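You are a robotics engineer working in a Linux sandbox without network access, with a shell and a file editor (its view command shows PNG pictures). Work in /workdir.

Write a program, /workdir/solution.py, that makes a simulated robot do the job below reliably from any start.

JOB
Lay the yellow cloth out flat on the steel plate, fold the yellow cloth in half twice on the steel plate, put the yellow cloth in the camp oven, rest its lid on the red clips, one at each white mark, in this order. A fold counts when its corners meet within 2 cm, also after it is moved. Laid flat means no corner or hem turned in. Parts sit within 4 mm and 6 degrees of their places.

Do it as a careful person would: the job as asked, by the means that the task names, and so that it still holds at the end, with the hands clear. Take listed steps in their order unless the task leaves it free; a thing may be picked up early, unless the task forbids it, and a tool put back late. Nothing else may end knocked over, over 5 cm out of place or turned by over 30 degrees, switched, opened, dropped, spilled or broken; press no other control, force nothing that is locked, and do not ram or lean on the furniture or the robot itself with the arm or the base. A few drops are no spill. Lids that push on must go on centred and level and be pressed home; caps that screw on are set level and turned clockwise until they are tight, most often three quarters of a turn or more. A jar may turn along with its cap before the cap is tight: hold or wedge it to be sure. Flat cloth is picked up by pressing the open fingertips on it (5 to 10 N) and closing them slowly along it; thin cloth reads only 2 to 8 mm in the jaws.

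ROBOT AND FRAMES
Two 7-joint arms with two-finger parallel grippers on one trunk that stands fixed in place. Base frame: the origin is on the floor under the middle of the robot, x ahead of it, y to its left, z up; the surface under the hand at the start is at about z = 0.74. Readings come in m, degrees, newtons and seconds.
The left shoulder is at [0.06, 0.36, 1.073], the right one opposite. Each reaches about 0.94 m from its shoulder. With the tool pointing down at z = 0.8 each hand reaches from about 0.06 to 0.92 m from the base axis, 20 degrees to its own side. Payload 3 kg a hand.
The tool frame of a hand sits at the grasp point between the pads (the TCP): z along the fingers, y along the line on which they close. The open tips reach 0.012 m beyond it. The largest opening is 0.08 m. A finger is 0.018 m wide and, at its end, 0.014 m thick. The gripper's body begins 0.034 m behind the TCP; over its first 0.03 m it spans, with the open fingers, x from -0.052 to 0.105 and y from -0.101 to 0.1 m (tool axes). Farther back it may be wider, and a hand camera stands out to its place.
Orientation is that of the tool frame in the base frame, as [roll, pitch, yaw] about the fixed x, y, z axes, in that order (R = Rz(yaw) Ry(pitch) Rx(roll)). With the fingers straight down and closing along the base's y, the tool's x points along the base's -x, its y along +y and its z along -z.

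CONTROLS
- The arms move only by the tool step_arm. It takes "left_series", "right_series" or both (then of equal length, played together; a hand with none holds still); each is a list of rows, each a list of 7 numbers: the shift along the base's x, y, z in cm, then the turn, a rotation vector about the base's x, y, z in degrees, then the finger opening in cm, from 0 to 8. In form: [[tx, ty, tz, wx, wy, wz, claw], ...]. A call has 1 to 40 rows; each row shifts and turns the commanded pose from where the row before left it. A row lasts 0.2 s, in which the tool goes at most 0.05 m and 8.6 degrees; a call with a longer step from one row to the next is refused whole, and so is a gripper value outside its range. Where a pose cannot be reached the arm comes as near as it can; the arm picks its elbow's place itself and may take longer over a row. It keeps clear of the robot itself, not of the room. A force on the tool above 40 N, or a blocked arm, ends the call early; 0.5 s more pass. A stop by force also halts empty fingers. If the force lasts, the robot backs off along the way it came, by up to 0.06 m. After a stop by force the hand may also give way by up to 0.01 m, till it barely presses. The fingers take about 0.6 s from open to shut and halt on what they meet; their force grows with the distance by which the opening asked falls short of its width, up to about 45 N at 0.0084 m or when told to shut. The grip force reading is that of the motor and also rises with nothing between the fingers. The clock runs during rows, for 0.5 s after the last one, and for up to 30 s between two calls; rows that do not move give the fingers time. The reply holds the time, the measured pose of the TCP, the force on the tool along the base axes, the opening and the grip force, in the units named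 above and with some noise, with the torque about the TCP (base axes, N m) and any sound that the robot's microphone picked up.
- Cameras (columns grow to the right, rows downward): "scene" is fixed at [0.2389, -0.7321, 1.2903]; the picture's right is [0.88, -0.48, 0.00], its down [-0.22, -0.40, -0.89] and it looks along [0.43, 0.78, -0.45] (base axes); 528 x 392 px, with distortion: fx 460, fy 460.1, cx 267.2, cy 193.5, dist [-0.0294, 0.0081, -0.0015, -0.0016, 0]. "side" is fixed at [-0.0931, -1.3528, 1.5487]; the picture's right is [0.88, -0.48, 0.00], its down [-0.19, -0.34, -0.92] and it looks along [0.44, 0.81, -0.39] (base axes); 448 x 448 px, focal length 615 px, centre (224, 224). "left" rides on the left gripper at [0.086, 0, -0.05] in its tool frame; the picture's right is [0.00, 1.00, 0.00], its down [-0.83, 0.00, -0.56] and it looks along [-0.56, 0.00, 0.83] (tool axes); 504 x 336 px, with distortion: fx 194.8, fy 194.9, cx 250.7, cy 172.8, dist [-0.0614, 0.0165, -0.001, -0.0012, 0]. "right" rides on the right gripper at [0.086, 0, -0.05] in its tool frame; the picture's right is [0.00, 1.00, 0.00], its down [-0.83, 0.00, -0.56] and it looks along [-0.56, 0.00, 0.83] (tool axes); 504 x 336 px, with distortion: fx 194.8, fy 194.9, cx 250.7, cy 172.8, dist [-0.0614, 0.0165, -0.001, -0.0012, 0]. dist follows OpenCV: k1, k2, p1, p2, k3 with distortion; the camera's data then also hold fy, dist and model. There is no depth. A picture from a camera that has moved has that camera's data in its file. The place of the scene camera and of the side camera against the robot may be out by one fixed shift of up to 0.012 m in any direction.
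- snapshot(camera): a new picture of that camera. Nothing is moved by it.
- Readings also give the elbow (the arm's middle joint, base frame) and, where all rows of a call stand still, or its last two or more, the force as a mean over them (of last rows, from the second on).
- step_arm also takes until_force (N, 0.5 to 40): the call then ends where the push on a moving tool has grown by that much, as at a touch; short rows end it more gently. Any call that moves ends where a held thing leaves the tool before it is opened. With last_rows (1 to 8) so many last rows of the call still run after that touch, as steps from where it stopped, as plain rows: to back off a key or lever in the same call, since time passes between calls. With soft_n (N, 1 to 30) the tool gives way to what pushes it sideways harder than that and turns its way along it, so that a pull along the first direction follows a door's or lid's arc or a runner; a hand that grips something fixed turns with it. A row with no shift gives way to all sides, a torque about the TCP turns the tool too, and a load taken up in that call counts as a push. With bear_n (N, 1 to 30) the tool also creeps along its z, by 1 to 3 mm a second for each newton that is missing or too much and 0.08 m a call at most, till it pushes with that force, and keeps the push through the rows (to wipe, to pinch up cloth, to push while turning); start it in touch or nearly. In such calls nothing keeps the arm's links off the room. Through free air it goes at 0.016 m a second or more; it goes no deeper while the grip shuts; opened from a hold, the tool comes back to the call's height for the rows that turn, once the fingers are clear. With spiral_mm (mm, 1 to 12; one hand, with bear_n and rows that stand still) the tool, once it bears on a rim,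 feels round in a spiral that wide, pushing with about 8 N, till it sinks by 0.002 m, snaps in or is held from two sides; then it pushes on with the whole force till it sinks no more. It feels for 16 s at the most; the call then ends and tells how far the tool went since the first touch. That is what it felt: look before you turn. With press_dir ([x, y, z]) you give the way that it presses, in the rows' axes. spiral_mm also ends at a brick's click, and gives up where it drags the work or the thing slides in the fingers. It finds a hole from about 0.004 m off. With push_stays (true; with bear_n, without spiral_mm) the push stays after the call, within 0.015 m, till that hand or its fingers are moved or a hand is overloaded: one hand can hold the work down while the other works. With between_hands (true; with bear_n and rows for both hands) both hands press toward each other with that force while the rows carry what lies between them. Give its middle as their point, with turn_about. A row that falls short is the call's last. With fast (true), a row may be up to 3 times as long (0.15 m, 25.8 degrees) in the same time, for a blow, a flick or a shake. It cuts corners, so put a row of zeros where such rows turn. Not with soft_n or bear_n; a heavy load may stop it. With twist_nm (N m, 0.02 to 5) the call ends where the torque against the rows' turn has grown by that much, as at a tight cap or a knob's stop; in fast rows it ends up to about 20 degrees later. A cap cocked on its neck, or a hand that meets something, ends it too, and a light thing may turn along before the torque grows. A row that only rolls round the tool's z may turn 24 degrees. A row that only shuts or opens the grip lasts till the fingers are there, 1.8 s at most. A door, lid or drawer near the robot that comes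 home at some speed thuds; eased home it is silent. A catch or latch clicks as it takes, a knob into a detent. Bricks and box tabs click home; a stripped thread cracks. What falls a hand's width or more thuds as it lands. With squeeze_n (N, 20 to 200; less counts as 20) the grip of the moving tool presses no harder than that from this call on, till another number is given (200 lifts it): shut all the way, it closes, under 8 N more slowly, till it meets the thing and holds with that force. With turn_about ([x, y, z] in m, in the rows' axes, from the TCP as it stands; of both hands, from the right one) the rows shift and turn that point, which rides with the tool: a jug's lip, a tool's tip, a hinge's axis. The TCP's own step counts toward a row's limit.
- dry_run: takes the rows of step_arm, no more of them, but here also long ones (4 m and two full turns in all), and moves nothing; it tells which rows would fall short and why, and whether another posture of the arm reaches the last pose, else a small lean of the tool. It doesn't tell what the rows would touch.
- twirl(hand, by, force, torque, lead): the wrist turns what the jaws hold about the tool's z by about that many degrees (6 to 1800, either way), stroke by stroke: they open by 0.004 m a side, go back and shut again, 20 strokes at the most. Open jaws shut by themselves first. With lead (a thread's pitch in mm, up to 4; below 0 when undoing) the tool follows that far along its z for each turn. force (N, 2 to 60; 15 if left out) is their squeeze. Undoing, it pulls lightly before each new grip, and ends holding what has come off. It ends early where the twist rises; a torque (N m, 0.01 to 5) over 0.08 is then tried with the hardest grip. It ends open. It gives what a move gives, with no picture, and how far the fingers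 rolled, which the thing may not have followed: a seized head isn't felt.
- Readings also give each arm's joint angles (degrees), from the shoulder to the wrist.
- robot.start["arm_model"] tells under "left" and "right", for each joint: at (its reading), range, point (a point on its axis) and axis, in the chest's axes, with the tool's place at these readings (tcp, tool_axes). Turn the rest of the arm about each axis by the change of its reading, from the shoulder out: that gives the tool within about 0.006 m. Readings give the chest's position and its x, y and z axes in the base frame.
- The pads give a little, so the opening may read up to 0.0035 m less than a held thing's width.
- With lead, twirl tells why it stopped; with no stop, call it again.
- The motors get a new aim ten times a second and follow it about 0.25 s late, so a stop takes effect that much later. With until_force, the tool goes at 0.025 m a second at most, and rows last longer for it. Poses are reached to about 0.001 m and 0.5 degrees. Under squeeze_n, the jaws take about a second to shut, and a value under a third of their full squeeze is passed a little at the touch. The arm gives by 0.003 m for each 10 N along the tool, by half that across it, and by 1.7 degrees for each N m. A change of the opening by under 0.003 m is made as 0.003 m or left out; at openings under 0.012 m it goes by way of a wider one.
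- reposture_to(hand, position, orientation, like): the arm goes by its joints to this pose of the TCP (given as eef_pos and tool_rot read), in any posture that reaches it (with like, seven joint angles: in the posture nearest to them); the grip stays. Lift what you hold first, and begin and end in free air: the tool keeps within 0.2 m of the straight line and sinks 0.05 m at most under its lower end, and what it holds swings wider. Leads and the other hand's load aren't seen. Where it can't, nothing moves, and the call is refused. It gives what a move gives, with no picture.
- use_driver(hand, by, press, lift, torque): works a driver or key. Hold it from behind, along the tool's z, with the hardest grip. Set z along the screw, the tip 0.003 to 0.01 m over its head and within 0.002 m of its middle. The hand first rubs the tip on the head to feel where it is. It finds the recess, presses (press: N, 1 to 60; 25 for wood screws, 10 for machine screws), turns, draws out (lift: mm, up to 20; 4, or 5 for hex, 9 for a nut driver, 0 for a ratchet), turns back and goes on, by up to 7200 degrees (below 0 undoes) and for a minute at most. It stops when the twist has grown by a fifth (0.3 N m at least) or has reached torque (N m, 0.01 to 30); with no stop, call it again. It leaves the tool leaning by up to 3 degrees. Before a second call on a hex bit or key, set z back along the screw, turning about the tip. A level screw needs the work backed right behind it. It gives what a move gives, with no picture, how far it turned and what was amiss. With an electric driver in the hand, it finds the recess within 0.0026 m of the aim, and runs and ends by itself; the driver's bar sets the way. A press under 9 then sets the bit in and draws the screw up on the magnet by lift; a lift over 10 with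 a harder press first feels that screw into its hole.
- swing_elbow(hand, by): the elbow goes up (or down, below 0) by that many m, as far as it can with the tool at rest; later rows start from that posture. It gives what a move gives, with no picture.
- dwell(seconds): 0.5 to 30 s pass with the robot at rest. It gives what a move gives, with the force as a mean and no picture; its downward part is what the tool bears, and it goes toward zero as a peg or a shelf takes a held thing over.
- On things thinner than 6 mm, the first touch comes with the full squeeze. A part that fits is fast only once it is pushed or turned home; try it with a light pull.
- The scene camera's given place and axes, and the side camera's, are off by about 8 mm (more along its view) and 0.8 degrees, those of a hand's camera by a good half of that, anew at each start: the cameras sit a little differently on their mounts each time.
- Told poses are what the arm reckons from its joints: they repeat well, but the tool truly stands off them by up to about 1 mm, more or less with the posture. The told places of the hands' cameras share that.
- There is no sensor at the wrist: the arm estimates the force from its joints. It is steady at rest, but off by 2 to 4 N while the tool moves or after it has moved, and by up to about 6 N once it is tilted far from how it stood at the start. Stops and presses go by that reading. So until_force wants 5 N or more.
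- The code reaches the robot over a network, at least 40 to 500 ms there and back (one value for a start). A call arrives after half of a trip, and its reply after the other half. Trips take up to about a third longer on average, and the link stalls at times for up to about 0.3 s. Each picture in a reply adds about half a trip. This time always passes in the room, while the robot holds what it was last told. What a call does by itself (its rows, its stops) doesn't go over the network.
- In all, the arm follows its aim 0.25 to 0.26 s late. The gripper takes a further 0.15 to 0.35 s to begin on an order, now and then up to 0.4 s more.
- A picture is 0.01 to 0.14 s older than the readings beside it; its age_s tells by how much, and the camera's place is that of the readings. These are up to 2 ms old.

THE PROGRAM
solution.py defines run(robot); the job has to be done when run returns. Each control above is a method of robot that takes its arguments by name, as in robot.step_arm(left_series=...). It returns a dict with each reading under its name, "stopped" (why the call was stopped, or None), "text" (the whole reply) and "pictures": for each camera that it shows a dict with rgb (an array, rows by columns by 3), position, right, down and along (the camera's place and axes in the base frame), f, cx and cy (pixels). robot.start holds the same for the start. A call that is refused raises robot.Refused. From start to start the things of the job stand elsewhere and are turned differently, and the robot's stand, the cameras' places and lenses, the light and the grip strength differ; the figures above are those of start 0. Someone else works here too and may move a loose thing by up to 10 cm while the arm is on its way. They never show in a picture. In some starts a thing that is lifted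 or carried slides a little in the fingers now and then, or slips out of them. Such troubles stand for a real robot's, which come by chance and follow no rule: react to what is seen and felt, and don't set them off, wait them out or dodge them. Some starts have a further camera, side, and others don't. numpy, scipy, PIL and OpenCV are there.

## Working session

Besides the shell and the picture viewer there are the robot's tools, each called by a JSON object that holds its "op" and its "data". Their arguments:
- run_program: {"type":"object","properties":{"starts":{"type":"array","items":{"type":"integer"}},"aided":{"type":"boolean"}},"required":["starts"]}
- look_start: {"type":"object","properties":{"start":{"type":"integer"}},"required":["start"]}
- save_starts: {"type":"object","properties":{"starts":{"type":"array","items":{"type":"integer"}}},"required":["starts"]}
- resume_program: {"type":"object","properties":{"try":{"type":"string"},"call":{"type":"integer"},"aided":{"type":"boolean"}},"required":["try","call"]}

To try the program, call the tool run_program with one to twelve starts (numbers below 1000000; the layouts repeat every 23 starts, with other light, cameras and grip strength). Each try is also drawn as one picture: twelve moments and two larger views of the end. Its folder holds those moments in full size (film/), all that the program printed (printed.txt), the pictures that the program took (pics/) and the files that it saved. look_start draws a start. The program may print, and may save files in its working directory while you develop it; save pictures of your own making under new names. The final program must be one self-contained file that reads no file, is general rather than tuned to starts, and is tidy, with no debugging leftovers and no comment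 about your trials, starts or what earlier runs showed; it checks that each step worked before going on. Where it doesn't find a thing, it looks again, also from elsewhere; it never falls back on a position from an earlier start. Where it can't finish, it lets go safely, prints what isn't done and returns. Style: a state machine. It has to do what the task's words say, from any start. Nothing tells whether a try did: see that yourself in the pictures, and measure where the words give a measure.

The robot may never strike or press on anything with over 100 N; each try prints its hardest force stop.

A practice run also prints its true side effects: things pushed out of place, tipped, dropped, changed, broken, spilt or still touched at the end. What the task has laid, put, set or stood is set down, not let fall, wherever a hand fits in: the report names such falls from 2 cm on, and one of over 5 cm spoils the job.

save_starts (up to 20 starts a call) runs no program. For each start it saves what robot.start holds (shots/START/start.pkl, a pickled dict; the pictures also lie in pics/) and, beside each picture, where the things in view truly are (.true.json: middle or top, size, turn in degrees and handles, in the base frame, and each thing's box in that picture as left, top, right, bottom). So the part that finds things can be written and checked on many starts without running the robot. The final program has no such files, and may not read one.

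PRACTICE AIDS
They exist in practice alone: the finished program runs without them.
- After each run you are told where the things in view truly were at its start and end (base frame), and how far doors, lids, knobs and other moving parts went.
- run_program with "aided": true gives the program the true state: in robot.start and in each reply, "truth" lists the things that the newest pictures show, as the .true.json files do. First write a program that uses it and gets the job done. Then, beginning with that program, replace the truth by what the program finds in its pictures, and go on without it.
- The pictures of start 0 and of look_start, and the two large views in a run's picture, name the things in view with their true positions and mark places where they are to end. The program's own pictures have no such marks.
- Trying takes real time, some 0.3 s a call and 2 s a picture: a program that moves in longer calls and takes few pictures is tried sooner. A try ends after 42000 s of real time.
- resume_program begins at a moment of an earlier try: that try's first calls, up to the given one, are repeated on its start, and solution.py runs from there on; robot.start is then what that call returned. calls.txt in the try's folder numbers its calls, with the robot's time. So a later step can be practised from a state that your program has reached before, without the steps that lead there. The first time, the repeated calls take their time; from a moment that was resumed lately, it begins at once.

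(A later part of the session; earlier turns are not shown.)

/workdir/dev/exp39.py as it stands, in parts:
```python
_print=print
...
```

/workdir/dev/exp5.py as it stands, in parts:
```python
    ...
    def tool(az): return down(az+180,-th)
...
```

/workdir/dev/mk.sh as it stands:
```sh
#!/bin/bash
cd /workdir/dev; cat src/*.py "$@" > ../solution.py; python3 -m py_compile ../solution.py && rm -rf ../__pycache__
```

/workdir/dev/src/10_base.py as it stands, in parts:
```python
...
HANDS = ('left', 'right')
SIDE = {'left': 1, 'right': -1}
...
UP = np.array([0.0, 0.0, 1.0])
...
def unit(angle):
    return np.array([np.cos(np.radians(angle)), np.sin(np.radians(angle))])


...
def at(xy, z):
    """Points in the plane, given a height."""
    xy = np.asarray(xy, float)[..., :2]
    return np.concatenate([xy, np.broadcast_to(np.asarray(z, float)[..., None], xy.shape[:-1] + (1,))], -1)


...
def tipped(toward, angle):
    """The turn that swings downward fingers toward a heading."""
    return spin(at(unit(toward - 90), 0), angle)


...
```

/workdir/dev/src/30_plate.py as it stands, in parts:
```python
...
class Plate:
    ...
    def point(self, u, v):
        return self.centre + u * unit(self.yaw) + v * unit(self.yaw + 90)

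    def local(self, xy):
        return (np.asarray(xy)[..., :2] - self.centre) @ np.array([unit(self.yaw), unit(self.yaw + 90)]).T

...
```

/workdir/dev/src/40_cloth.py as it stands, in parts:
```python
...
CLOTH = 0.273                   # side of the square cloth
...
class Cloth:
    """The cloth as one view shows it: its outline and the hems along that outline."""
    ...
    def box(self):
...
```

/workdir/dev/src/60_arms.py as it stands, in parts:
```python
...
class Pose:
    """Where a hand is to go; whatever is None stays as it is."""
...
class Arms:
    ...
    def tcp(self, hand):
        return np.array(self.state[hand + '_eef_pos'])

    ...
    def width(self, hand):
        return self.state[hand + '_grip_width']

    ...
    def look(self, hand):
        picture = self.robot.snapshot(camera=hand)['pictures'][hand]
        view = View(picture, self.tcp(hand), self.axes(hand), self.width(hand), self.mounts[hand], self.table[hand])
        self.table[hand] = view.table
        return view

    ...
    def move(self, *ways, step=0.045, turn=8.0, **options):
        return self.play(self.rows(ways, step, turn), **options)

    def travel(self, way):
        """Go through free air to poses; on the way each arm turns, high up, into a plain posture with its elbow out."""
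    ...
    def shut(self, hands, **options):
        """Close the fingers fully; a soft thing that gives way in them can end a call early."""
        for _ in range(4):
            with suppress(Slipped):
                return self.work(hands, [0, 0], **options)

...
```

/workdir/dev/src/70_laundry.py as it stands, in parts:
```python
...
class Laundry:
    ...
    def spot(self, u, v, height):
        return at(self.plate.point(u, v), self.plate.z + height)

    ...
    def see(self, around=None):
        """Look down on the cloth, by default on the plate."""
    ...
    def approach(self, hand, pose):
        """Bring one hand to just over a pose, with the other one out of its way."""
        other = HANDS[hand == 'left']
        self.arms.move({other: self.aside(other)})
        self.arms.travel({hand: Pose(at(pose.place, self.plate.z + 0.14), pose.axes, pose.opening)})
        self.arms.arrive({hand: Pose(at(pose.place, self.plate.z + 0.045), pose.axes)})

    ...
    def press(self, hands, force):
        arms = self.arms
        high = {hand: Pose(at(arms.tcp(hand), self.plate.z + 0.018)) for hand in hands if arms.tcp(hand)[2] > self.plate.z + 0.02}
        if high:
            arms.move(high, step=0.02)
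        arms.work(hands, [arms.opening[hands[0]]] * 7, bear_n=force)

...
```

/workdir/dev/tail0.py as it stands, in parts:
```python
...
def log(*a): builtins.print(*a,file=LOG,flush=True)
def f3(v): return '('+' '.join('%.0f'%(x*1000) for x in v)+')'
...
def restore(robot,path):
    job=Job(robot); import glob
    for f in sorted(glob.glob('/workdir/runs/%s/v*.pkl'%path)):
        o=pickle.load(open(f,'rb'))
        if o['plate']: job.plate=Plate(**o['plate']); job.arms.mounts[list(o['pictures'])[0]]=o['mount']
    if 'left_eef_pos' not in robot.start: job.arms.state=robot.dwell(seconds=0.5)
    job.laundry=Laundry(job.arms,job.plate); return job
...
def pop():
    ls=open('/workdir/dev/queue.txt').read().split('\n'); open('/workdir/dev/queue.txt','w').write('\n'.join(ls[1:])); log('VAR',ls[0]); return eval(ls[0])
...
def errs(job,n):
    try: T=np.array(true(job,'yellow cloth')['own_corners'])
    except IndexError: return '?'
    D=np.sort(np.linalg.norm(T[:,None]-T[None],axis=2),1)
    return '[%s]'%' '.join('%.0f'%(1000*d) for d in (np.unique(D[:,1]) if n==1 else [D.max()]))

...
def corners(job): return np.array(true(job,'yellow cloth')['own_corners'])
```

```bash
cd /workdir/dev; cat src/20_view.py src/40_cloth.py; cat tail0.py; cat exp39.py vars39.py; cat exp34.py
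```

```text
# ---------------------------------------------------------------- pictures

GREEN, WARM, LIGHT = range(3)


class View:
    """A hand camera's picture, as log colours against those of the table top.

    The channels are GREEN (green over red and blue), WARM (red over blue) and LIGHT. Pixels
    that show the hand itself are NaN. Where little of the table shows, its colour is the one given.
    """

    def __init__(self, picture, tcp, axes, opening, mount, table=None):
        self.told_place = np.array(picture['position'], float)
        self.told_axes = np.array([picture['right'], picture['down'], picture['along']], float).T
        self.focal = np.array([picture['f'], picture.get('fy', picture['f'])], float)
        self.centre = np.array([picture['cx'], picture['cy']], float)
        self.dist = np.array(picture.get('dist', np.zeros(5)), float)
        self.remount(mount)
        r, g, b = np.moveaxis(np.log(picture['rgb'].astype(np.float32) + 4), 2, 0)
        self.colours = np.dstack([g - (r + b) / 2, r - b, (r + g + b) / 3])
        self.colours[self._hand_mask(tcp, axes, opening)] = np.nan
        self.table = self._table_colour(table)
        self.colours -= self.table

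    def remount(self, mount):
        """Correct the told camera pose by a shift and a turn in the camera's own axes."""
        self.place = self.told_place + self.told_axes @ mount[:3]
        self.axes = self.told_axes @ Rotation.from_rotvec(mount[3:], degrees=True).as_matrix()

    def _hand_mask(self, tcp, axes, opening):
        mask = np.zeros(self.colours.shape[:2], np.uint8)
        for side in (-1, 1):
            span = side * (opening / 2 + np.array([-0.004, 0.021]))
            finger = box_corners((-0.013, 0.013), span, (-0.036, TIP + 0.003))
            cv2.fillConvexPoly(mask, cv2.convexHull(self.project(tcp + finger @ axes.T).astype(np.int32)), 1)
        mask[int(self.project(tcp + axes @ [0.036, 0, -0.027])[1]):] = 1
        return mask > 0

    def _table_colour(self, last):
        smooth = cv2.blur(self.colours, (5, 5)).reshape(-1, 3)
        green = smooth[(smooth[:, GREEN] > 0.07) & (np.abs(smooth[:, WARM]) < 0.22) & (smooth[:, LIGHT] > 3.6)]
        if len(green) < 6000 and last is not None:
            return last
        if len(green) < 1500:
            raise Trouble('the table top is not in the picture')
        rough = np.median(green, axis=0)
        return np.median(green[np.abs(green[:, WARM] - rough[WARM]) < 0.05], axis=0)

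    def project(self, points):
        q = (np.asarray(points, float) - self.place) @ self.axes
        depth = np.maximum(q[..., 2], 1e-3)
        x, y = q[..., 0] / depth, q[..., 1] / depth
        r2 = np.minimum(x * x + y * y, 4.0)
        k1, k2, p1, p2, k3 = self.dist
        gain = 1 + r2 * (k1 + r2 * (k2 + r2 * k3))
        flat = np.stack([x * gain + 2 * p1 * x * y + p2 * (r2 + 2 * x * x),
                         y * gain + 2 * p2 * x * y + p1 * (r2 + 2 * y * y)], -1)
        return np.clip(flat * self.focal + self.centre, -3000, 3000)

    def rays(self, pixels):
        """Lines of sight in the camera's own axes."""
        flat = (np.asarray(pixels, float).reshape(-1, 1, 2) - self.centre) / self.focal
        stop = (cv2.TERM_CRITERIA_COUNT, 30, 0)
        return at(cv2.undistortPointsIter(flat, np.eye(3), self.dist, None, None, stop)[:, 0], 1.0)

    def drop(self, rays, z):
        """Where lines of sight meet the height z."""
        ways = rays @ self.axes.T
        return (self.place + ways * ((z - self.place[2]) / ways[:, 2])[:, None])[:, :2]

    def sample(self, points):
        """The colours seen at points in space."""
        pixels = self.project(points).astype(np.float32)
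        grid = pixels.reshape(-1, pixels.shape[-2], 2)
        seen = cv2.remap(self.colours, grid, None, cv2.INTER_LINEAR, borderValue=(np.nan,) * 3)
        return seen.reshape(pixels.shape[:-1] + (3,))


class Plan:
    """A view redrawn as a square map of one height; rows run along y, columns along x."""

    def __init__(self, view, centre, reach, z, step):
        self.step, self.z = step, z
        self.origin = np.asarray(centre, float)[:2] - reach
        ticks = np.arange(int(2 * reach / step) + 1)
        self.xy = self.points(np.dstack(np.meshgrid(ticks, ticks)))
        self.colours = view.sample(at(self.xy, z))

    def points(self, cells):
        return self.origin + self.step * np.asarray(cells, float)

    def read(self, layer, points):
        """The values of a layer of this map at points."""
        cells = (np.asarray(points) - self.origin) / self.step
        return ndimage.map_coordinates(layer.astype(np.float32), [cells[..., 1], cells[..., 0]], order=1)


def find_step(view, points, normals, z, reach, level):
    """Trace an edge: near each point, where level(colours) passes from below 0 to above 0 along the normal.

    Returns the places found and which of the points they belong to.
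    """
    offsets = np.arange(-reach - 0.004, reach + 0.0041, 0.0005)
    levels = level(view.sample(at(points[:, None] + normals[..., None, :] * offsets[:, None], z)))
    levels = np.clip(levels, -1, 1)
    span = 8
    sums = np.cumsum(np.nan_to_num(levels), 1) / span
    after, before = sums[:, 2 * span:] - sums[:, span:-span], sums[:, span:-span] - sums[:, :-2 * span]
    best = np.argmax(after - before, 1)
    rows = np.arange(len(points))
    window = levels[rows[:, None], best[:, None] + np.arange(1, 2 * span + 1)]
    good = (window[:, :3].mean(1) < -0.5) & (window[:, -3:].mean(1) > 0.5) & np.isfinite(window).all(1)
    low, high = window[:, :3].mean(1, keepdims=True), window[:, -3:].mean(1, keepdims=True)
    share = ((window - low) / np.maximum(high - low, 1e-3)).mean(1)
    shift = offsets[best] + 0.00025 + 0.008 * (1 - share)
    return (points + normals * shift[:, None])[good], good


# ---------------------------------------------------------------- the cloth

CLOTH = 0.273                   # side of the square cloth
CHECK = CLOTH / 10              # period of its gingham
GRIP_DEPTH = 0.026              # how far inside a hem the TCP is set down for a pinch
BLUR = 0.003                    # how far the outline seen lies outside the true one
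CLOSEST = 0.086                 # least spacing of the two hands


@dataclass
class Hem:
    """A straight piece of hem that lies open; the cloth is on the left of the way from start to end."""
    start: np.ndarray
    end: np.ndarray
    shade: int                  # 1 where the outermost stripe is yellow, -1 where it is white
    leg_at_start: float = 0.0   # length of the hem that it meets in a corner, if any
    leg_at_end: float = 0.0

    @property
    def span(self):
        return length(self.end - self.start)

    @property
    def along(self):
        return (self.end - self.start) / self.span

    @property
    def inward(self):
        return np.array([-self.along[1], self.along[0]])


@dataclass
class Grips:
    """Two pinch points on one hem, the left one first when the hem faces the robot."""
    points: list
    margins: np.ndarray         # from each to the end of what is seen of the hem
    corners: np.ndarray         # whether that end is a corner of the cloth
    worth: float                # their spacing, less what had to be given up in safe distance

    @property
    def yaw(self):
        return heading(self.points[0] - self.points[1]) - 90

    @property
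    def spacing(self):
        return length(self.points[0] - self.points[1])

    @property
    def middle(self):
        return (self.points[0] + self.points[1]) / 2

    @property
    def whole(self):
        return self.spacing + self.margins.sum() > CLOTH - 0.012

    def moved(self, pivot, shift, turn):
        points = [pivot + shift + spin(UP, turn)[:2, :2] @ (point - pivot) for point in self.points]
        return Grips(points, self.margins, self.corners, self.worth)

    def overhang(self, spacing):
        """How far the middle of the whole hem lies to the left of the middle between the hands."""
        hidden = CLOTH - spacing - self.margins.sum()
        return (self.margins[0] - self.margins[1] + hidden * (int(self.corners[1]) - int(self.corners[0]))) / 2


@dataclass
class Box:
    """The rectangle that the outline follows; sides and corners count from the far one, leftward."""
    centre: np.ndarray
    yaw: float
    size: np.ndarray            # along yaw and across it
    side_gaps: np.ndarray       # how far the outline strays from each side
    corner_gaps: np.ndarray     # how far it keeps from each corner

    def fits(self, long, short, play, corner_play):
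        """Whether the outline is a rectangle with these sides."""
        return (np.abs(np.sort(self.size) - (short, long)).max() < 0.012
                and (self.side_gaps < play).all() and (self.corner_gaps < corner_play).all())

    def near_grips(self):
        """Pinch points along the near side of the cloth folded twice, whose right end is a corner."""
        middle, across = self.centre - (self.size[0] / 2 - GRIP_DEPTH - 0.004) * unit(self.yaw), CLOSEST / 2 * unit(self.yaw + 90)
        return Grips([middle + across, middle - across], np.full(2, 0.025), np.array([False, True]), 0.0)

    def diagonal(self, k):
        """The way out over a corner."""
        return unit(self.yaw + 45 + 90 * k)

    def corner(self, k):
        signs = np.array([(1, 1), (-1, 1), (-1, -1), (1, -1)][k])
        return self.centre + (signs * self.size / 2) @ np.array([unit(self.yaw), unit(self.yaw + 90)])


class Cloth:
    """The cloth as one view shows it: its outline and the hems along that outline."""

    def __init__(self, view, centre, reach, plate, z=None):
        self.plan = Plan(view, centre, reach, (z or plate.z) + 0.001, 0.001)
        colours = cv2.GaussianBlur(self.plan.colours, (0, 0), 0.8)
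        self.warm = np.nan_to_num(colours[..., WARM])
        not_red = colours[..., GREEN] > -0.3
        yellow = cv2.morphologyEx(np.uint8((self.warm > 0.78) & not_red), cv2.MORPH_OPEN, disc(1))
        on_table = plate.local(self.plan.xy)[..., 0] > plate.brink + 0.007
        mask = np.uint8((self.warm > 0.1) & not_red & on_table) & cv2.dilate(yellow, disc(25))
        mask = cv2.morphologyEx(cv2.morphologyEx(mask, cv2.MORPH_OPEN, disc(2)), cv2.MORPH_CLOSE, disc(10))
        labels, _ = ndimage.label(mask)
        counts = np.bincount(labels[yellow > 0], minlength=2)[1:]
        if counts.max() < 600:
            raise Unseen('the cloth is not in sight')
        self.mask = ndimage.binary_fill_holes(labels == 1 + np.argmax(counts))
        blind = np.pad(np.isnan(colours[..., WARM]), 1, constant_values=True)
        self.whole = not (cv2.dilate(np.uint8(blind), disc(3))[1:-1, 1:-1] & self.mask).any()
        self.overhangs = plate.local(self.plan.xy[self.mask])[:, 0].min() < plate.brink + 0.009
        self.area = self.mask.sum() * self.plan.step ** 2
        self.centre = self.plan.xy[self.mask].mean(0)
        contour = max(cv2.findContours(np.uint8(self.mask), cv2.RETR_EXTERNAL, cv2.CHAIN_APPROX_NONE)[0], key=len)
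        self.outline = self.plan.points(contour[::1 if cv2.contourArea(contour, oriented=True) > 0 else -1, 0])

    def box(self):
        (x, y), size, yaw = cv2.minAreaRect(np.float32(1000 * self.outline))
        size = np.array(size[::1 if abs(wrap(yaw, 180)) <= 45 else -1]) / 1000
        centre, yaw = np.array([x, y]) / 1000, wrap(yaw, 90)
        for _ in range(3):
            offsets, slopes, gaps = [], [], []
            for k in range(4):
                out, along = ((self.outline - centre) @ unit(yaw + 90 * (k + j)) for j in (0, 1))
                side = (out > 0) & (np.abs(along) < size[1 - k % 2] / 2 - 0.022)
                if side.sum() < 10:
                    return Box(centre, yaw, size, np.ones(4), np.ones(4))
                out, along = out[side], along[side]
                offsets.append(np.percentile(out, 65))
                gaps.append(np.abs(out - offsets[-1]).max())
                slopes.append((np.polyfit(along, out, 1)[0], np.ptp(along) ** 2 / (np.std(out) + 0.001)))
            offsets, slopes = np.array(offsets), np.array(slopes)
            centre = centre + (offsets[:2] - offsets[2:]) / 2 @ np.array([unit(yaw), unit(yaw + 90)])
            size = offsets[:2] + offsets[2:]
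            yaw -= np.degrees(np.average(slopes[:, 0], weights=slopes[:, 1]))
        box = Box(centre, yaw, size - 2 * BLUR, np.array(gaps), None)
        box.corner_gaps = np.array([0 if self.covers(box.corner(k)) else np.linalg.norm(self.outline - box.corner(k), axis=1).min()
                                    for k in range(4)])
        return box

    def _straight_stretches(self):
        """Evenly spaced points along each nearly straight stretch of the outline, and the way inward from it."""
        smooth = np.float32(1000 * ndimage.gaussian_filter1d(self.outline, 2.5, axis=0, mode='wrap'))
        bends = sorted(np.argmin(np.abs(smooth - p).sum(1)) for p in cv2.approxPolyDP(smooth, 3.5, True))
        for first, last in zip(bends, bends[1:] + [bends[0] + len(smooth)]):
            points = np.take(self.outline, np.arange(first, last + 1), axis=0, mode='wrap')
            if length(points[-1] - points[0]) > 0.02:
                middle, along = fit_line(points)
                along *= np.sign(along @ (points[-1] - points[0]))
                inward = np.array([-along[1], along[0]])
                ticks = np.arange((points[0] - middle) @ along, (points[-1] - middle) @ along, 0.001)
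                bow = np.polyfit((points - middle) @ along, (points - middle) @ inward, 2 if len(ticks) > 80 else 1)
                yield middle + ticks[:, None] * along + np.polyval(bow, ticks)[:, None] * inward, inward

    def hems(self, checks=2):
        """Hems, in order round the outline: behind them so many checks run parallel, beginning with a whole stripe."""
        depths = 0.004 + np.arange(27 * checks) * CHECK / 27
        pieces = []
        for line, inward in self._straight_stretches():
            warm = self.plan.read(self.warm, line[:, None] + depths[:, None] * inward)
            waves = (warm * np.exp(-2j * np.pi * (depths / CHECK - 0.25))).reshape(-1, checks, 27).mean(2)
            waves = ndimage.uniform_filter1d(waves, 27, axis=0, mode='reflect')
            runs = []
            for shade, blur in ((1, 0.0026), (-1, 0.0013)):
                depth = blur - np.angle(shade * waves * np.exp(2j * np.pi * blur / CHECK)) * CHECK / (2 * np.pi)
                good = ((np.abs(depth - blur) < 0.0033) & (np.abs(waves) > 0.06)).all(1)
                for run, in ndimage.find_objects(ndimage.label(good)[0]):
                    if run.stop - run.start >= 18:
                        ends = line[[run.start, run.stop - 1]] + depth[run, 0].mean() * inward
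                        runs.append((run.start, Hem(ends[0], ends[1], shade)))
            pieces += [hem for _, hem in sorted(runs, key=lambda run: run[0])]
        return join_hems(pieces)

    def covers(self, point):
< truncated 27 characters >ad(self.mask, np.array([point]))[0] > 0.5

    def single_grips(self):
        """Pinch points for one hand, each with the way inward: near corners first, then on hems, then on the bare outline."""
        def worth(hem):
            leg = max(hem.leg_at_start, hem.leg_at_end)
            return hem.span + 0.2 * (leg > 0) + 0.5 * leg

        for hem in sorted(self.hems(1), key=worth, reverse=True):
            along = 0.04 if hem.leg_at_start else hem.span - 0.04 if hem.leg_at_end else hem.span / 2
            yield hem.start + along * hem.along + GRIP_DEPTH * hem.inward, hem.inward
        for point in self.outline[::len(self.outline) // 6]:
            inward = unit(heading(self.centre - point))
            yield point + GRIP_DEPTH * inward, inward

    def hem_grips(self):
        """For each hem, pleated or not, that is open far enough: where two hands can pinch one layer of it."""
        hems = self.hems()
        for k, first in enumerate(hems):
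            last = None
            for hem in hems[k:] + hems[:k]:
                if last and not (hem.shade == last.shade and length(hem.start - last.end) < 0.07
                                 and abs(wrap(heading(hem.along) - heading(first.along))) < 30):
                    break
                last = hem
                span, legs = length(last.end - first.start), np.array([first.leg_at_start, last.leg_at_end])
                corners = (legs > 0.06) & ((legs == legs.max()) | (span > CLOTH - 0.02))
                ends = ((first.start, first.along, first.inward), (last.end, -last.along, last.inward))
                wanted, least = np.array([(0.04, 0.033) if corner else
                                          (0.016, 0.012) if self.covers(end - 0.025 * along + 0.012 * inward) else
                                          (0.032, 0.025) for corner, (end, along, inward) in zip(corners, ends)]).T
                share = max(0.0, (CLOSEST + wanted.sum() - span) / (wanted - least).sum())
                if share <= 1:
                    margins = wanted + share * (least - wanted)
                    points = [end + m * along + GRIP_DEPTH * inward for m, (end, along, inward) in zip(margins, ends)]
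                    yield Grips(points, margins, corners, span - wanted.sum())


def join_hems(hems):
    """Join pieces that are in line with each other, and mark the corners where two hems meet."""
    def meeting(a, b):
        return length(b.start - a.end), wrap(heading(b.along) - heading(a.along))

    k = 0
    while len(hems) > 1 and k < len(hems):
        a, b = hems[k - 1], hems[k]
        gap, turn = meeting(a, b)
        if gap < 0.035 and abs(turn) < 16 and a.shade == b.shade and abs((b.start - a.end) @ a.inward) < 0.007:
            a.end = b.end
            del hems[k]
        else:
            k += 1
    for a, b in zip(hems, hems[1:] + hems[:1]):
        gap, turn = meeting(a, b)
        if gap < 0.045 and abs(turn - 90) < 18:
            a.end = b.start = crossing(a.start, a.along, b.start, b.along)
            a.leg_at_end, b.leg_at_start = b.span, a.span
    return [hem for hem in hems if hem.span > 0.025]



# ---- dev
import pickle, os, traceback
LOG=open('log.txt','w')
import builtins
def log(*a): builtins.print(*a,file=LOG,flush=True)
def f3(v): return '('+' '.join('%.0f'%(x*1000) for x in v)+')'
def tcloth(truth):
    c=[t for t in truth or [] if t['name']=='yellow cloth']
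    return (''.join(f3(p) for p in c[0]['own_corners'])+' %s %s'%(c[0]['lies_open'],c[0]['top_z'])) if c else ''
N=[0]; TAG=['']
def _look(self,hand):
    o=self.robot.snapshot(camera=hand); N[0]+=1
    pickle.dump(dict(pictures=o['pictures'],state={k:v for k,v in self.state.items() if k!='pictures'},truth=o.get('truth',[]),mount=self.mounts[hand],tag=TAG[0],plate=vars(PL[0]) if PL else None),open('v%03d.pkl'%N[0],'wb'))
    self.truth=o.get('truth',[])
    log('look',N[0],TAG[0],hand,self.state['t'],tcloth(o.get('truth')))
    v=View(o['pictures'][hand],self.tcp(hand),self.axes(hand),self.width(hand),self.mounts[hand],self.table[hand]); self.table[hand]=v.table; return v
Arms.look=_look
PL=[]
_li=Laundry.__init__
def _linit(self,arms,plate,*a): _li(self,arms,plate,*a); PL[:]=[plate]; log('plate',plate)
Laundry.__init__=_linit
_play=Arms.play
def _p(self,series,**o):
    try: return _play(self,series,**o)
    finally:
        s=self.state; log(' ',s['t'],*[h[0]+f3(s[h+'_eef_pos'])+' q%.0f/%.0f/%.0f y%.0f w%.1f F'%(*np.array(s[h+'_joint angles'])[[2,4,5]],attitude(h,self.axes(h))[2],1000*s[h+'_grip_width'])+f3(np.array(s[h+'_force'])/1000) for h in series],o or '',s['stopped'] or '',*[l for l in s['text'].split('\n') if 'reach' in l or 'sound' in l.lower()])
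Arms.play=_p
def variant(robot):
    import re
    m=re.search(r'start(\d+)',os.getcwd()); log(os.getcwd())
    return int(m.group(1)) if m else int(abs(robot.start['right_eef_pos'][0])*1e4+abs(robot.start['left_eef_pos'][1])*1e4)
def restore(robot,path):
    job=Job(robot); import glob
    for f in sorted(glob.glob('/workdir/runs/%s/v*.pkl'%path)):
        o=pickle.load(open(f,'rb'))
        if o['plate']: job.plate=Plate(**o['plate']); job.arms.mounts[list(o['pictures'])[0]]=o['mount']
    if 'left_eef_pos' not in robot.start: job.arms.state=robot.dwell(seconds=0.5)
    job.laundry=Laundry(job.arms,job.plate); return job
def scene(robot,name):
    cv2.imwrite(name+'.png',robot.snapshot(camera='scene')['pictures']['scene']['rgb'][:,:,::-1])
def handpic(robot,h,name):
    cv2.imwrite(name+'.png',robot.snapshot(camera=h)['pictures'][h]['rgb'][:,:,::-1])
def pop():
    ls=open('/workdir/dev/queue.txt').read().split('\n'); open('/workdir/dev/queue.txt','w').write('\n'.join(ls[1:])); log('VAR',ls[0]); return eval(ls[0])
def true(job,name): return [t for t in job.arms.truth if t['name']==name][0]
def errs(job,n):
    try: T=np.array(true(job,'yellow cloth')['own_corners'])
    except IndexError: return '?'
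    D=np.sort(np.linalg.norm(T[:,None]-T[None],axis=2),1)
    return '[%s]'%' '.join('%.0f'%(1000*d) for d in (np.unique(D[:,1]) if n==1 else [D.max()]))

OUT=[]
def LOGRIM(*a): log('rim',*[x if isinstance(x,str) else round(float(x),4) for x in a])
def LOGCLIP(F,c):
    t=min([t for t in F.arms.truth if t['name']=='rim clip'] or [None],key=lambda t:t and length(t['centre'][:2]-c.place))
    if t: log('clip',np.round(1000*(c.place-t['centre'][:2]),1),'%.1f'%wrap(c.yaw-t['yaw'],180),np.round(1000*c.size,1))
def LOGMARK(F,p,m):
    for o in [t for t in F.arms.truth if t['name']=='camp oven']:
        c=np.array(o['centre'][:2]); m=o['yaw']+72*round((m-o['yaw'])/72); d=p-ring(c,RIM,m); log('mark %.0f r%.1f t%.1f'%(wrap(m),1000*d@unit(m),1000*d@unit(m+90)))
def clipstate(job):
    o=true(job,'camp oven'); out=[]
    for t in job.arms.truth:
        if t['name']=='rim clip' and t['centre'][2]>0.775:
            d=np.array(t['centre'][:2])-o['centre'][:2]; a=wrap(heading(d)-o['yaw'],72)
            out.append([1000*(length(d)-RIM),1000*RIM*np.radians(a),1000*t['centre'][2]-827,wrap(t['yaw']-90-heading(d),180)])
    return '%d clips r%.0f t%.0f z%.0f a%.0f'%(len(out),*np.abs(out).max(0))
def LOGFAIL(state): log(traceback.format_exc()); OUT.append('!'+state.__name__)
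def LOGBOX(job):
    b=job.box; log(b); a=job.cloth.area/CLOTH**2
    if job.done>=2 and a<0.35: OUT.append('%s%s%s:%.0f+%.0f'%('OV' if TAG[0]=='check_stowed' else 'F2',errs(job,2),VAR.pop('w',''),*1000*b.size))
    elif job.done>=1 and a<0.6: OUT.append('F1'+errs(job,1)+VAR.get('w',''))
    else: OUT.append('%.2f'%a)
def LOGLID(job,lid,seat):
    try: t=true(job,'camp oven lid'); o=true(job,'camp oven'); OUT.append('lid'+f3(np.subtract(t['centre'],o['centre']))+'%.0f/%.0f'%(wrap(t['yaw']-o['yaw'],180),t['tilt']))
    except IndexError: OUT.append('lid'+f3(lid.centre-seat.centre))
def LOGEARS(job,h,g):
    try:
        T=np.array(true(job,'yellow cloth')['own_corners']); b=job.box
        T=np.array([T[np.argmin(np.linalg.norm(T[:,:2]-b.corner(k),axis=1))]-at(b.corner(k),0.741) for k in range(4)])
        log('ears',f3(h),'gaps',f3(g),'true z',f3(T[:,2]),'d',f3(np.linalg.norm(T,axis=1))); OUT.append('E'+f3(np.linalg.norm(T,axis=1)))
    except IndexError: OUT.append('E?')
NP=[0]
def PIC(L,tag):
    a=L.arms
    if tag=='pinch': VAR['w']='%.1f/%.1f'%tuple(1000*a.width(h) for h in HANDS); log('STEP pinch',VAR['w'])
    elif VAR.get('pic'):
        log('STEP',tag,tcloth(a.robot.snapshot(camera='scene').get('truth')))
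def corners(job): return np.array(true(job,'yellow cloth')['own_corners'])
_print=print
def print(*a): log(*a)
exec(open('/workdir/dev/vars39.py').read())
class One(Job):
    def fold_once(self):
        VAR.update({k:v for k,v in self.V.items() if k[-1]=='1' or k=='bias'}); log('FOLD1',0,self.V); return Job.fold_once(self)
    def fold_again(self):
        log('FOLD2'); V=self.V; L=self.laundry; P=self.plate; arms=self.arms; robot=arms.robot; box=self.box; res=self.res
        S=corners(self); z=np.argsort(S[:,1]); R,Lf=z[:2],z[2:]
        order=[Lf[np.argmax(S[Lf,2]-0.02*S[Lf,0])],Lf[np.argmin(S[Lf,2]-0.02*S[Lf,0])],R[np.argmin(S[R,2]-0.02*S[R,0])],R[np.argmax(S[R,2]-0.02*S[R,0])]]; S0=1000*S[order]
        def truth():
            arms.truth=robot.snapshot(camera='scene')['truth']; return 1000*corners(self)[order]
        def rep(t):
            d=(truth()-S0)[:,:2]@unit(box.yaw+90)*(-1,-1,1,1); res.append(t+'[%.0f %.0f %.0f %.0f]'%tuple(d))
        def rel(t,Q): res.append(t+''.join('(%.0f %.0f)'%tuple(q[:2]) for q in (Q-Q[3])[:3]))
        ahead=unit(box.yaw); spacing=V.get('sp',0.112); middle=box.centre+(box.size[0]/2-V.get('edge',0.007)-spacing/2)*ahead+V.get('s',0)*unit(box.yaw+90)
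        res.append('S(%.0f %.0f)(%.0f %.0f)'%(*(S0[0]-S0[1])[:2],*(S0[3]-S0[2])[:2]))
        L.outward=True; H=HANDS
        L.approach_pair(middle, spacing, box.yaw - 90, V['op']); TAG[0]='arch'
        mid=1000*arms.tcp('right'); res.append('c%+.0f/%+.0f'%tuple((mid-(S0[a]+S0[b])/2)[:2]@unit(box.yaw+90) for a,b in ((0,3),(1,2))))
        for st in V['prog']:
            k=st[0]
            if k=='H': H={'l':('left',),'r':('right',),'b':HANDS}[st[1]]
            if k=='m': arms.move({h:Pose(arms.tcp(h)+at(d[0]*ahead,d[1])/1000) for h,d in zip(HANDS,st[1:]) if d},step=0.005,turn=2)
            if k=='p': L.press(H,st[1])
            if k=='c':
                to,F=st[1:3]; r=st[3] if len(st)>3 else 0.5
                for _ in range(4):
                    w=100*max(arms.width(h) for h in H); ops=[*np.arange(w+np.sign(to-w)*r,max(to,0.2),np.sign(to-w)*r),to]
                    with suppress(Slipped):
                        arms.work(H,ops,**({'bear_n':F} if F else {})); break
                if to==0: arms.shut(H,**({'bear_n':F} if F else {}))
                rep('%g'%to)
            if k=='u': arms.move({h:Pose(arms.tcp(h)+st[1]*UP,None,st[2]) for h in H},step=0.005)
            if k=='l': arms.look('right')
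        res.append('w%.1f/%.1f' % tuple(1000 * arms.width(hand) for hand in HANDS))
        goal,yaw,across=P.point(*STACK_HOME),P.yaw-3,box.yaw-90
        def way(ahead,height,pitch=0,op=None): return L.pair(at(goal+ahead*unit(yaw),P.z+height),spacing,yaw,pitch,opening=op)
        arms.move(L.pair(at(middle,P.z+0.11),spacing,across),L.pair(at(middle,P.z+0.145),spacing,max(across,-65)),step=0.02)
        edge=(P.brink-P.local(goal)[0])/np.cos(np.radians(yaw-P.yaw))
        arms.move(way(0,0.17),way(edge-0.055,0.165),way(edge-0.055,0.06),step=0.025)
        crease=CLOTH/4-0.03; h,pitch=V.get('lay',(0.026,5))
        with suppress(Unreachable): arms.move(way(edge + 0.03, 0.05), way(crease - 0.022, 0.04, pitch), way(crease, h, pitch), step=0.02)
        rel('laid',truth())
        arms.work(HANDS, V.get('open',[1, 2, 3, 3]))
        with suppress(Unreachable): arms.move(*[way(crease + a, b, 5) for a,b in V['push']], step=0.012)
        TAG[0]='stack'; b=L.see().box(); log(b); rel('end'+errs(self,2)+f3(b.size),1000*corners(self)[order])
        if V.get('close'):
            TAG[0]='corner'; Fitter(arms,P).look_down('left',b.corner(2)+0.02*unit(45),P.z+0.11,-45,8)
    def inspect(self):
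        return Job.inspect(self) if self.arms.state['t']<TMAX or self.done else None
TMAX=800
def run(robot):
    job=One(robot); job.k=variant(robot); job.V=V=VS[job.k%len(VS)]; job.res=[]
    try: job.run()
    except Exception: log(traceback.format_exc()); OUT.append('CRASH')
    log('OUT',*OUT); log('RES',V['n'],*job.res)
plain=[('p',10),('c',3,10),('c',2,10),('c',0,10)]
soft=[('p',10),('c',2.8,10),('u',0.006,None),('c',0,0)]
hi=[(0.037,0.028),(0.037,0.05)]; lo=[(0.0,0.023),(0.037,0.023),(0.037,0.05)]
VS=[dict(n='plain72 lo 35',op=7.2,prog=plain,push=lo,op1=3.5),dict(n='soft72 lo 44',op=7.2,prog=soft,push=lo,op1=4.4),
    dict(n='plain72 hi 44',op=7.2,prog=plain,push=hi,op1=4.4),dict(n='soft72 hi 35',op=7.2,prog=soft,push=hi,op1=3.5)]
def run(robot):
    V=pop(); job=restore(robot,V['run']); L=job.laundry; P=job.plate; arms=job.arms; v=V.get('v',0.01)
    def rep(t):
        Q=corners(job)[order]; print(t,*[f3(np.r_[P.local(q)-[P.brink,v],q[2]-P.z]) for q in Q],true(job,'yellow cloth')['top_z'])
    def tips(u,h,tilt,opening=None):
        axes=tipped(P.yaw,tilt)@tool(P.yaw+90)
        return {'right':Pose(L.spot(P.brink+u,v+V['dv'],h)-TIP*axes[:,2],axes,opening)}
    try:
        if 'order' not in V:
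            TAG[0]='strip'; box=Cloth(arms.look('left'),P.point(-0.02,0.04),0.28,P).box(); S=corners(job)
            z=np.argsort(S[:,1]); R,Lf=z[:2],z[2:]; order=[Lf[np.argmax(S[Lf,2])],Lf[np.argmin(S[Lf,2])],R[np.argmin(S[R,2])],R[np.argmax(S[R,2])]]
            print(order); rep('S')
            L.approach('left',Pose(box.centre,tool(box.yaw),8)); L.press(('left',),6); z=arms.tcp('left')[2]
            arms.move({'left':Pose(at(P.point(-0.05,v),z),tool(P.yaw-55))},{'left':Pose(None,tool(P.yaw-90))},{'left':Pose(at(P.point(P.brink-0.028+CLOTH/2,v),z))},step=0.008,turn=4,bear_n=6)
            L.see(); rep('T')
            arms.travel({'left':Pose(L.spot(P.brink+0.07,v+0.26,0.15),tool(P.yaw-90,25),8)}); arms.move({'left':Pose(L.spot(P.brink+0.07,v+0.17,0.07),tool(P.yaw-90,35))})
            arms.travel(tips(0.02,0.15,0,7))
            arms.move(tips(-0.02,0.07,50),tips(-0.035,0.003,50),step=0.03)
            arms.arrive(tips(0.012,0.001,50),step=0.012)
            with suppress(Slipped): arms.move(tips(-0.003,0.005,50,0),step=0.002)
            arms.shut(('right',)); TAG[0]='side'; arms.look('left'); rep('C %.1f'%(1000*arms.width('right')))
            arms.move(tips(0.02,0.065,38),tips(0.06,0.15,15),tips(0.09,0.26,0),tips(0.02,0.28,0),tips(-0.055,0.27,0),tips(-0.055,0.12,0),step=0.025,turn=5)
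            robot.dwell(seconds=0.5)
        else: order=V['order']
        TAG[0]='side'
        for w in V['way']:
            arms.move(tips(w[0]/1000,w[1]/1000,*w[2:]),step=0.015,turn=5); arms.look('left'); rep(str(w))
        TAG[0]='stack'; arms.move(tips(0,0.1,30)); b=L.see().box(); log(b); rep('F2'+errs(job,2))
    except Exception: log(traceback.format_exc()); print('EXC')
```

```bash
cd /workdir/dev; cat ik.py seq.py ed.py lib.py | head -120; cat exp38.py | head -30; grep -n "^look\|^plate" ../runs/125_start12/log.txt | tail -5; ls ../runs/125_start12 | head -20
```

```text
exec(open('/workdir/dev/lib.py').read())
S0=pickle.load(open('/workdir/shots/0/start.pkl','rb'))
AM=S0['arm_model']
for m in AM.values():
    if isinstance(m,dict) and 'at' in m: m['joints']=[{k:m[k][i] for k in ('at','range','point','axis')} for i in range(7)]
def fk(h,q):
    m=AM[h]; R=np.eye(3); t=np.zeros(3); J=[]
    for j,a in zip(m['joints'],q):
        ax=R@np.array(j['axis']); p=R@np.array(j['point'])+t; J.append((ax,p))
        Q=Rotation.from_rotvec(ax*np.radians(a-j['at'])).as_matrix(); R=Q@R; t=Q@(t-p)+p
    return R@np.array(m['tcp'])+t+[0,0,1.0731], R@np.array(m['tool_axes']).T, J
def ik(h,p,A,seeds=None,margin=3):
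    rg=np.array([j['range'] for j in AM[h]['joints']],float); lo,hi=rg[:,0]+margin,rg[:,1]-margin
    lo[3]=max(lo[3],28)
    def res(q):
        x,R,_=fk(h,q); return np.r_[(x-p)*1000,Rotation.from_matrix(R@A.T).as_rotvec(degrees=True)*3]
    def jac(q):
        x,R,J=fk(h,q); return np.array([np.r_[np.cross(ax,x-[0,0,1.0731]-pp)*1000*np.pi/180,ax*3] for ax,pp in J]).T
    best=None
    inward=-SIDE[h]*heading(p[:2]-SHOULDER[h]); roll=inward+SIDE[h]*attitude(h,A)[2]
    for s in seeds or [[inward-o,45,o,70,0,50,np.clip(roll,-200,110)] for o in (0,40,-40)]:
        r=least_squares(res,np.clip(s,lo+.1,hi-.1),jac,bounds=(lo,hi),max_nfev=60)
        if best is None or r.cost<best.cost: best=r
        if r.cost<0.01: break
    return np.sqrt(2*best.cost),best.x
def truth(s,name):
    d=json.load(open('/workdir/shots/%d/pics/000_scene.true.json'%s)); d=d if isinstance(d,list) else d['things']
    return [t for t in d if t['name']==name]
exec(open('/workdir/dev/lib.py').read())
# seq.py cols size run_start:first-last ...
ims=[]; cols=int(sys.argv[1]); size=int(sys.argv[2])
for a in sys.argv[3:]:
    r,rg=a.split(':'); lo,hi=map(int,rg.split('-')); last=None
    V=[(n,newview(f)) for n in range(lo,hi+1) for f in ['/workdir/runs/%s/v%03d.pkl'%(r.replace('_','_start'),n)] if glob.glob(f)]
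    V=[(n,v) for n,v in V if v.tag=='inspect']
    for i,(n,v) in enumerate(V):
        try: c=Cloth(v,v.plate.point(-0.03,0.04),0.215,v.plate)
        except Trouble: continue
        if last is not None and abs(c.area-last.area)<0.001 and length(c.centre-last.centre)<0.004: continue
        last=c; ims.append(cv2.resize(draw_cloth(v,c,'%s %d'%(r[4:],n)),(size,size),interpolation=cv2.INTER_AREA))
tile(ims,cols)
def sub(f,a,b,n=1):
    s=open(f).read(); assert s.count(a)>=1,(f,a); open(f,'w').write(s.replace(a,b) if n==0 else s.replace(a,b,n))
def between(f,a,b,new):
    s=open(f).read(); i=s.index(a); j=s.index(b,i) if b else len(s); open(f,'w').write(s[:i]+new+s[j:])
B='src/10_base.py'; C='src/40_cloth.py'; O='src/50_oven.py'; A='src/60_arms.py'; L='src/70_laundry.py'; F='src/75_fitter.py'; J='src/80_job.py'
import glob, pickle, json, sys
exec(''.join(open(f).read() for f in sorted(glob.glob('/workdir/dev/src/*.py'))))
def LOGRIM(*a): pass
def oldview(path, mount=np.zeros(6)):
    o=pickle.load(open(path,'rb')); h,c=list(o['pictures'].items())[0]; s=o['state']
    v=View(c,np.array(s[h+'_eef_pos']),Rotation.from_euler('xyz',s[h+'_tool_rot'],degrees=True).as_matrix(),s[h+'_grip_width'],mount,np.array([0.1,0,4.5]))
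    v.rgb=c['rgb']; v.truth=o.get('truth',[]); v.hand=h; v.tcp=np.array(s[h+'_eef_pos']); v.R=Rotation.from_euler('xyz',s[h+'_tool_rot'],degrees=True).as_matrix(); return v
def rgbplan(v,plan):
    px=v.project(at(plan.xy,plan.z)).astype('f4'); return cv2.remap(v.rgb[:,:,::-1],px,None,cv2.INTER_CUBIC)
def tile(ims,cols,path='/tmp/c.png'):
    h=max(i.shape[0] for i in ims); w=max(i.shape[1] for i in ims); out=[]
    for i in ims:
        o=np.zeros((h,w,3),np.uint8); o[:i.shape[0],:i.shape[1]]=i; out.append(o)
    while len(out)%cols: out.append(out[0]*0)
    cv2.imwrite(path,np.vstack([np.hstack(out[i:i+cols]) for i in range(0,len(out),cols)]))

def draw_cloth(v,c,label=''):
    im=rgbplan(v,c.plan).copy(); P=lambda p:tuple(np.round((np.asarray(p)[:2]-c.plan.origin)/c.plan.step).astype(int).tolist())
    for p in c.outline[::2]: im[P(p)[1],P(p)[0]]=(255,255,0)
    H=c.hems(1 if 'heap' in label else 2)
    for h in H:
        cv2.line(im,P(h.start),P(h.end),(0,0,255) if h.shade>0 else (255,0,255),2)
        if h.leg_at_start: cv2.circle(im,P(h.start),5,(0,255,0),2)
    for t in getattr(v,'truth',[]):
        if t['name']=='yellow cloth':
            for p in t['own_corners']: cv2.circle(im,P(p),3,(255,0,0),-1)
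    im=np.ascontiguousarray(im.transpose(1,0,2)[::-1,::-1])
    cv2.putText(im,'%s %.2f %s'%(label,c.area/CLOTH**2,'' if c.whole else 'cut'),(4,14),0,0.5,(0,255,255))
    cv2.putText(im,' '.join('%.0f'%(h.span*1000) for h in H),(4,32),0,0.5,(0,255,255))
    return im

def newview(path):
    o=pickle.load(open(path,'rb')); v=oldview(path,o['mount']); v.tag=o['tag']; v.plate=Plate(**o['plate']) if o['plate'] else None; return v
_dc=draw_cloth
def draw_cloth(v,c,label=''):
    im=_dc(v,c,label); n=im.shape[0]-1
    g=max(c.hem_grips(),key=lambda g:g.worth-0.0004*abs(wrap(g.yaw)),default=None)
    if g and 'heap' not in label:
        for p,o in zip(g.points,g.corners):
            q=(p-c.plan.origin)/c.plan.step; cv2.drawMarker(im,(int(n-q[1]),int(n-q[0])),(0,160,0) if o else (0,0,0),cv2.MARKER_TILTED_CROSS,12,3)
    return im
CALL={11:186,12:263,13:163,14:253,16:152,18:177,19:236,20:390,21:208,22:329}
def soft(F,to=2.2,u=0.004): return [('p',F),('c',to,F),('u',u,None),('c',0,0)]
def hd(draw=28,lift=12,F=5): return [('p',3),('m',None,(0,3)),('H','l')]+soft(7)+[('m',(draw,4),(draw,0)),('m',(0,lift-4),None),('l',),('H','r'),('p',F),('c',4,F),('l',),('c',2.2,F),('l',),('u',0.004,None),('c',0,0),('l',)]
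def run(robot):
    V=pop(); job=restore(robot,'097_start%d'%V['s']); L=job.laundry; P=job.plate; arms=job.arms
    def truth():
        arms.truth=robot.snapshot(camera='scene')['truth']; return 1000*corners(job)[order]
    def rep(t):
        d=(truth()-S0)[:,:2]@unit(box.yaw+90)*(-1,-1,1,1); res.append(t+'[%.0f %.0f %.0f %.0f]'%tuple(d))
    def rel(t,yaw,Q):
        res.append(t+errs(job,2)+''.join('(%.0f %.0f %.0f)'%tuple(q) for q in (Q-Q.mean(0))@spin(UP,yaw)))
    res=[]
    try:
        TAG[0]='strip'; box=Cloth(job.arms.look('left'),P.point(-0.02,0.04),0.28,P).box(); S=corners(job)
        z=np.argsort(S[:,1]); R,Lf=z[:2],z[2:]; order=[Lf[np.argmax(S[Lf,2])],Lf[np.argmin(S[Lf,2])],R[np.argmin(S[R,2])],R[np.argmax(S[R,2])]]
        S0=1000*S[order]
        ahead=unit(box.yaw); spacing=V.get('sp',0.112); middle = box.centre + (box.size[0] / 2 - V.get('edge',0.007) - spacing / 2) * ahead
        L.outward=True; H=HH=HANDS
        for k,(d,op,F,to) in enumerate(V.get('pre',[])):
            R=('left',); p=box.centre+(box.size[0]/2-d/1000)*ahead; TAG[0]='arch'
            if k==0: L.approach('left',Pose(p,tool(box.yaw),op))
            else: arms.move({'left':Pose(at(arms.tcp('left'),P.z+0.03),None,op)},{'left':Pose(at(p,P.z+0.03))},step=0.01); arms.arrive({'left':Pose(at(p,P.z+0.025),tool(box.yaw))})
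            L.press(R,F); arms.work(R,[op]*3,bear_n=F)
            with suppress(Slipped): arms.work(R,[*np.arange(op-0.5,to,-0.5),to],bear_n=F)
            rep('p%d'%d); arms.look('left')
        if 'pre' in V: arms.move({'left':Pose(at(arms.tcp('left'),P.z+0.022))},{'left':Pose(None,None,4)},{'left':Pose(at(arms.tcp('left'),P.z+0.07))},step=0.01)
        if 'one' in V:
            H=HH=('right',); middle=box.centre+V['one']*ahead
            L.pair=lambda m,sp,yaw=0,pitch=0,roll=0,opening=None: {'right':Pose(m,tipped(yaw,pitch)@tool(yaw+90),opening)}
            L.approach('right',Pose(middle,tool(box.yaw),V['op']))
165:look 18 inspect left 303.4 (897 252 742)(625 250 742)(625 -25 741)(896 -17 741) 0.98 0.751
168:look 19 check_corners left 305.2 (897 252 742)(625 250 742)(625 -25 741)(896 -17 741) 0.98 0.751
170:look 20 check_corners left 307.6 (897 252 742)(625 250 742)(625 -25 741)(896 -17 741) 0.98 0.751
192:look 21 inspect left 350.4 (587 259 742)(585 256 746)(590 -18 743)(594 -15 741) 0.5 0.754
215:look 22 stack left 415.8 (582 89 747)(591 86 749)(598 75 741)(584 88 741) 0.27 0.765
calls.txt
film
film.png
log.txt
pics
printed.txt
solution.py
v001.pkl
v002.pkl
v003.pkl
v004.pkl
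v005.pkl
v006.pkl
v007.pkl
v008.pkl
v009.pkl
v010.pkl
v011.pkl
v012.pkl
v013.pkl
```

```bash
cd /workdir/dev; cat > exp40.py <<'EOF'
def run(robot):
    V=pop(); job=restore(robot,V['run']); L=job.laundry; P=job.plate; arms=job.arms; v=V.get('v',0.02); sp=V.get('sp',0.106); lean=V.get('lean',(15,15)); out=[]
    order=V.get('order')
    def rep(t):
        arms.truth=robot.snapshot(camera='scene')['truth']
        Q=corners(job)[order]; _print(t,''.join(f3(np.r_[P.local(q)-[P.brink,v],q[2]-P.z]) for q in Q),'w%.1f/%.1f'%tuple(1000*arms.width(h) for h in HANDS))
    def tips(u,h,p,w=0,vv=None):
        swing=tipped(P.yaw,p); mid=L.spot(P.brink+u/1000,v+V.get('dv',-0.003),h/1000)+swing@(0.0116*UP+at(unit(P.yaw),0)*w/200)
        across=at(unit(P.yaw+90),0)*sp/2
        return {'left':Pose(mid+across,swing@tool(P.yaw-90,lean[0]),w),'right':Pose(mid-across,swing@tool(P.yaw+90,lean[1]),w)}
    try:
        if order is None:
            TAG[0]='strip'; box=Cloth(arms.look('left'),P.point(-0.02,0.04),0.28,P).box(); S=corners(job)
            z=np.argsort(S[:,1]); R,Lf=z[:2],z[2:]; order=[int(k) for k in (R[np.argmax(S[R,2])],R[np.argmin(S[R,2])],Lf[np.argmax(S[Lf,2])],Lf[np.argmin(S[Lf,2])])]
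            _print(order,'brink %.3f z %.4f'%(P.brink,P.z)); rep('S')
            L.approach('left',Pose(box.centre,tool(box.yaw),8)); L.press(('left',),6); z=arms.tcp('left')[2]
            arms.move({'left':Pose(at(P.point(-0.05,v),z),tool(P.yaw-55))},{'left':Pose(None,tool(P.yaw-90))},{'left':Pose(at(P.point(P.brink-V.get('L',0.018)+CLOTH/2,v),z))},step=0.008,turn=4,bear_n=6)
            b=L.see().box(); _print('box',f3(P.local(b.centre)-[P.brink,v]),'%.1f'%(b.yaw-P.yaw),f3(b.size)); rep('T')
            start=tips(95,220,0,6)
            for h,pose in start.items(): pose.place=L.spot(-0.12,0.02+0.17*SIDE[h],0.22)
            arms.travel(start); arms.move(tips(60,150,0,6),tips(0,80,10,6))
            robot.dwell(seconds=0.5)
        TAG[0]='clamp'
        for w in V['way']:
            if w=='look': arms.look('left'); arms.look('right')
            elif w=='L': arms.look('left')
            elif w=='shut': arms.shut(HANDS)
            elif isinstance(w,str): rep(w)
            else:
                step,pts=w[0],w[1:]
                with suppress(Slipped): arms.move(*[tips(*p) for p in pts],step=step/1000,turn=5)
        if V.get('end'): TAG[0]='stack'; b=L.see().box(); log(b); rep('F2'+errs(job,2)+f3(b.size))
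    except Exception as e: log(traceback.format_exc()); _print('EXC',repr(e))
EOF
./mk.sh tail0.py exp40.py
cat > queue.txt <<'EOF'
dict(run='125_start12',way=[(25,(-35,30,30,6),(-35,-20,30,6)),'look',(6,(-7,-20,30,6),(-7,-20,30,6)),'look','under',(4,(-8,-10,30,6),(-3,3,30,6),(-3,3,30,6)),'look','up',(2,(0,4,30,0)),'shut','look','shut.'])
EOF
```

```text
(no output)
```

{"op": "resume_program", "data": {"try": "125_start12", "call": 199, "aided": true}}

```text
start 12: the program crashed; ended at 351 s after 1 calls; force stops 0; side effects: none; picture: runs/126_start12/film.png
truly, at the start (base frame, m): yellow cloth middle [0.676, 0.537, 0.759], its own corners [[0.672, 0.545, 0.741], [0.682, 0.451, 0.746], [0.697, 0.455, 0.763], [0.602, 0.611, 0.741]], 29% lying open; steel plate top [0.765, 0.085, 0.74], turned -90.0 degrees; oven top [0.817, -0.255, 0.766], turned -98.0 degrees; camp oven middle [0.817, -0.255, 0.786], turned -98.0 degrees; rim clip middle [0.587, -0.128, 0.76], turned -86.0 degrees; rim clip middle [0.591, -0.182, 0.76], turned -86.0 degrees; rim clip middle [0.595, -0.236, 0.76], turned -86.0 degrees; rim clip middle [0.599, -0.289, 0.76], turned -86.0 degrees; rim clip middle [0.603, -0.343, 0.76], turned -86.0 degrees; camp oven lid middle [0.934, 0.462, 0.766], turned -73.0 degrees; clip board middle [0.595, -0.236, 0.752], turned -86.0 degrees
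truly, at the end (base frame, m): yellow cloth middle [0.654, 0.122, 0.743], its own corners [[0.587, 0.259, 0.742], [0.585, 0.256, 0.746], [0.59, -0.018, 0.743], [0.594, -0.015, 0.741]], 50% lying open; steel plate top [0.765, 0.085, 0.74], turned -90.0 degrees; oven top [0.817, -0.255, 0.766], turned -98.0 degrees; camp oven middle [0.817, -0.255, 0.786], turned -98.0 degrees; rim clip middle [0.587, -0.128, 0.76], turned -86.0 degrees; rim clip middle [0.591, -0.182, 0.76], turned -86.0 degrees; rim clip middle [0.595, -0.236, 0.76], turned -86.0 degrees; rim clip middle [0.599, -0.289, 0.76], turned -86.0 degrees; rim clip middle [0.603, -0.343, 0.76], turned -86.0 degrees; camp oven lid middle [0.934, 0.462, 0.766], turned -73.0 degrees; clip board middle [0.595, -0.236, 0.752], turned -86.0 degrees
Traceback (most recent call last):
  File "solution.py", line 1981, in run
    _print(order,'brink %.3f z %.4f'%(P.brink,P.z)); rep('S')
    ^^^^^^
NameError: name '_print' is not defined. Did you mean: 'print'?

During handling of the above exception, another exception occurred:

Traceback (most recent call last):
  File "solution.py", line 1999, in run
    except Exception as e: log(traceback.format_exc()); _print('EXC',repr(e))
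                                                        ^^^^^^
NameError: name '_print' is not defined. Did you mean: 'print'?
```

```bash
cd /workdir/dev; sed -i 's/_print(/print(/g' exp40.py; ./mk.sh tail0.py exp40.py
cat > queue.txt <<'EOF'
dict(run='125_start12',way=[(25,(-35,30,30,6),(-35,-20,30,6)),'look',(6,(-7,-20,30,6),(-7,-20,30,6)),'look','under',(4,(-8,-10,30,6),(-3,3,30,6),(-3,3,30,6)),'look','up',(2,(0,4,30,0)),'shut','look','shut.'])
EOF
```

```text
(no output)
```

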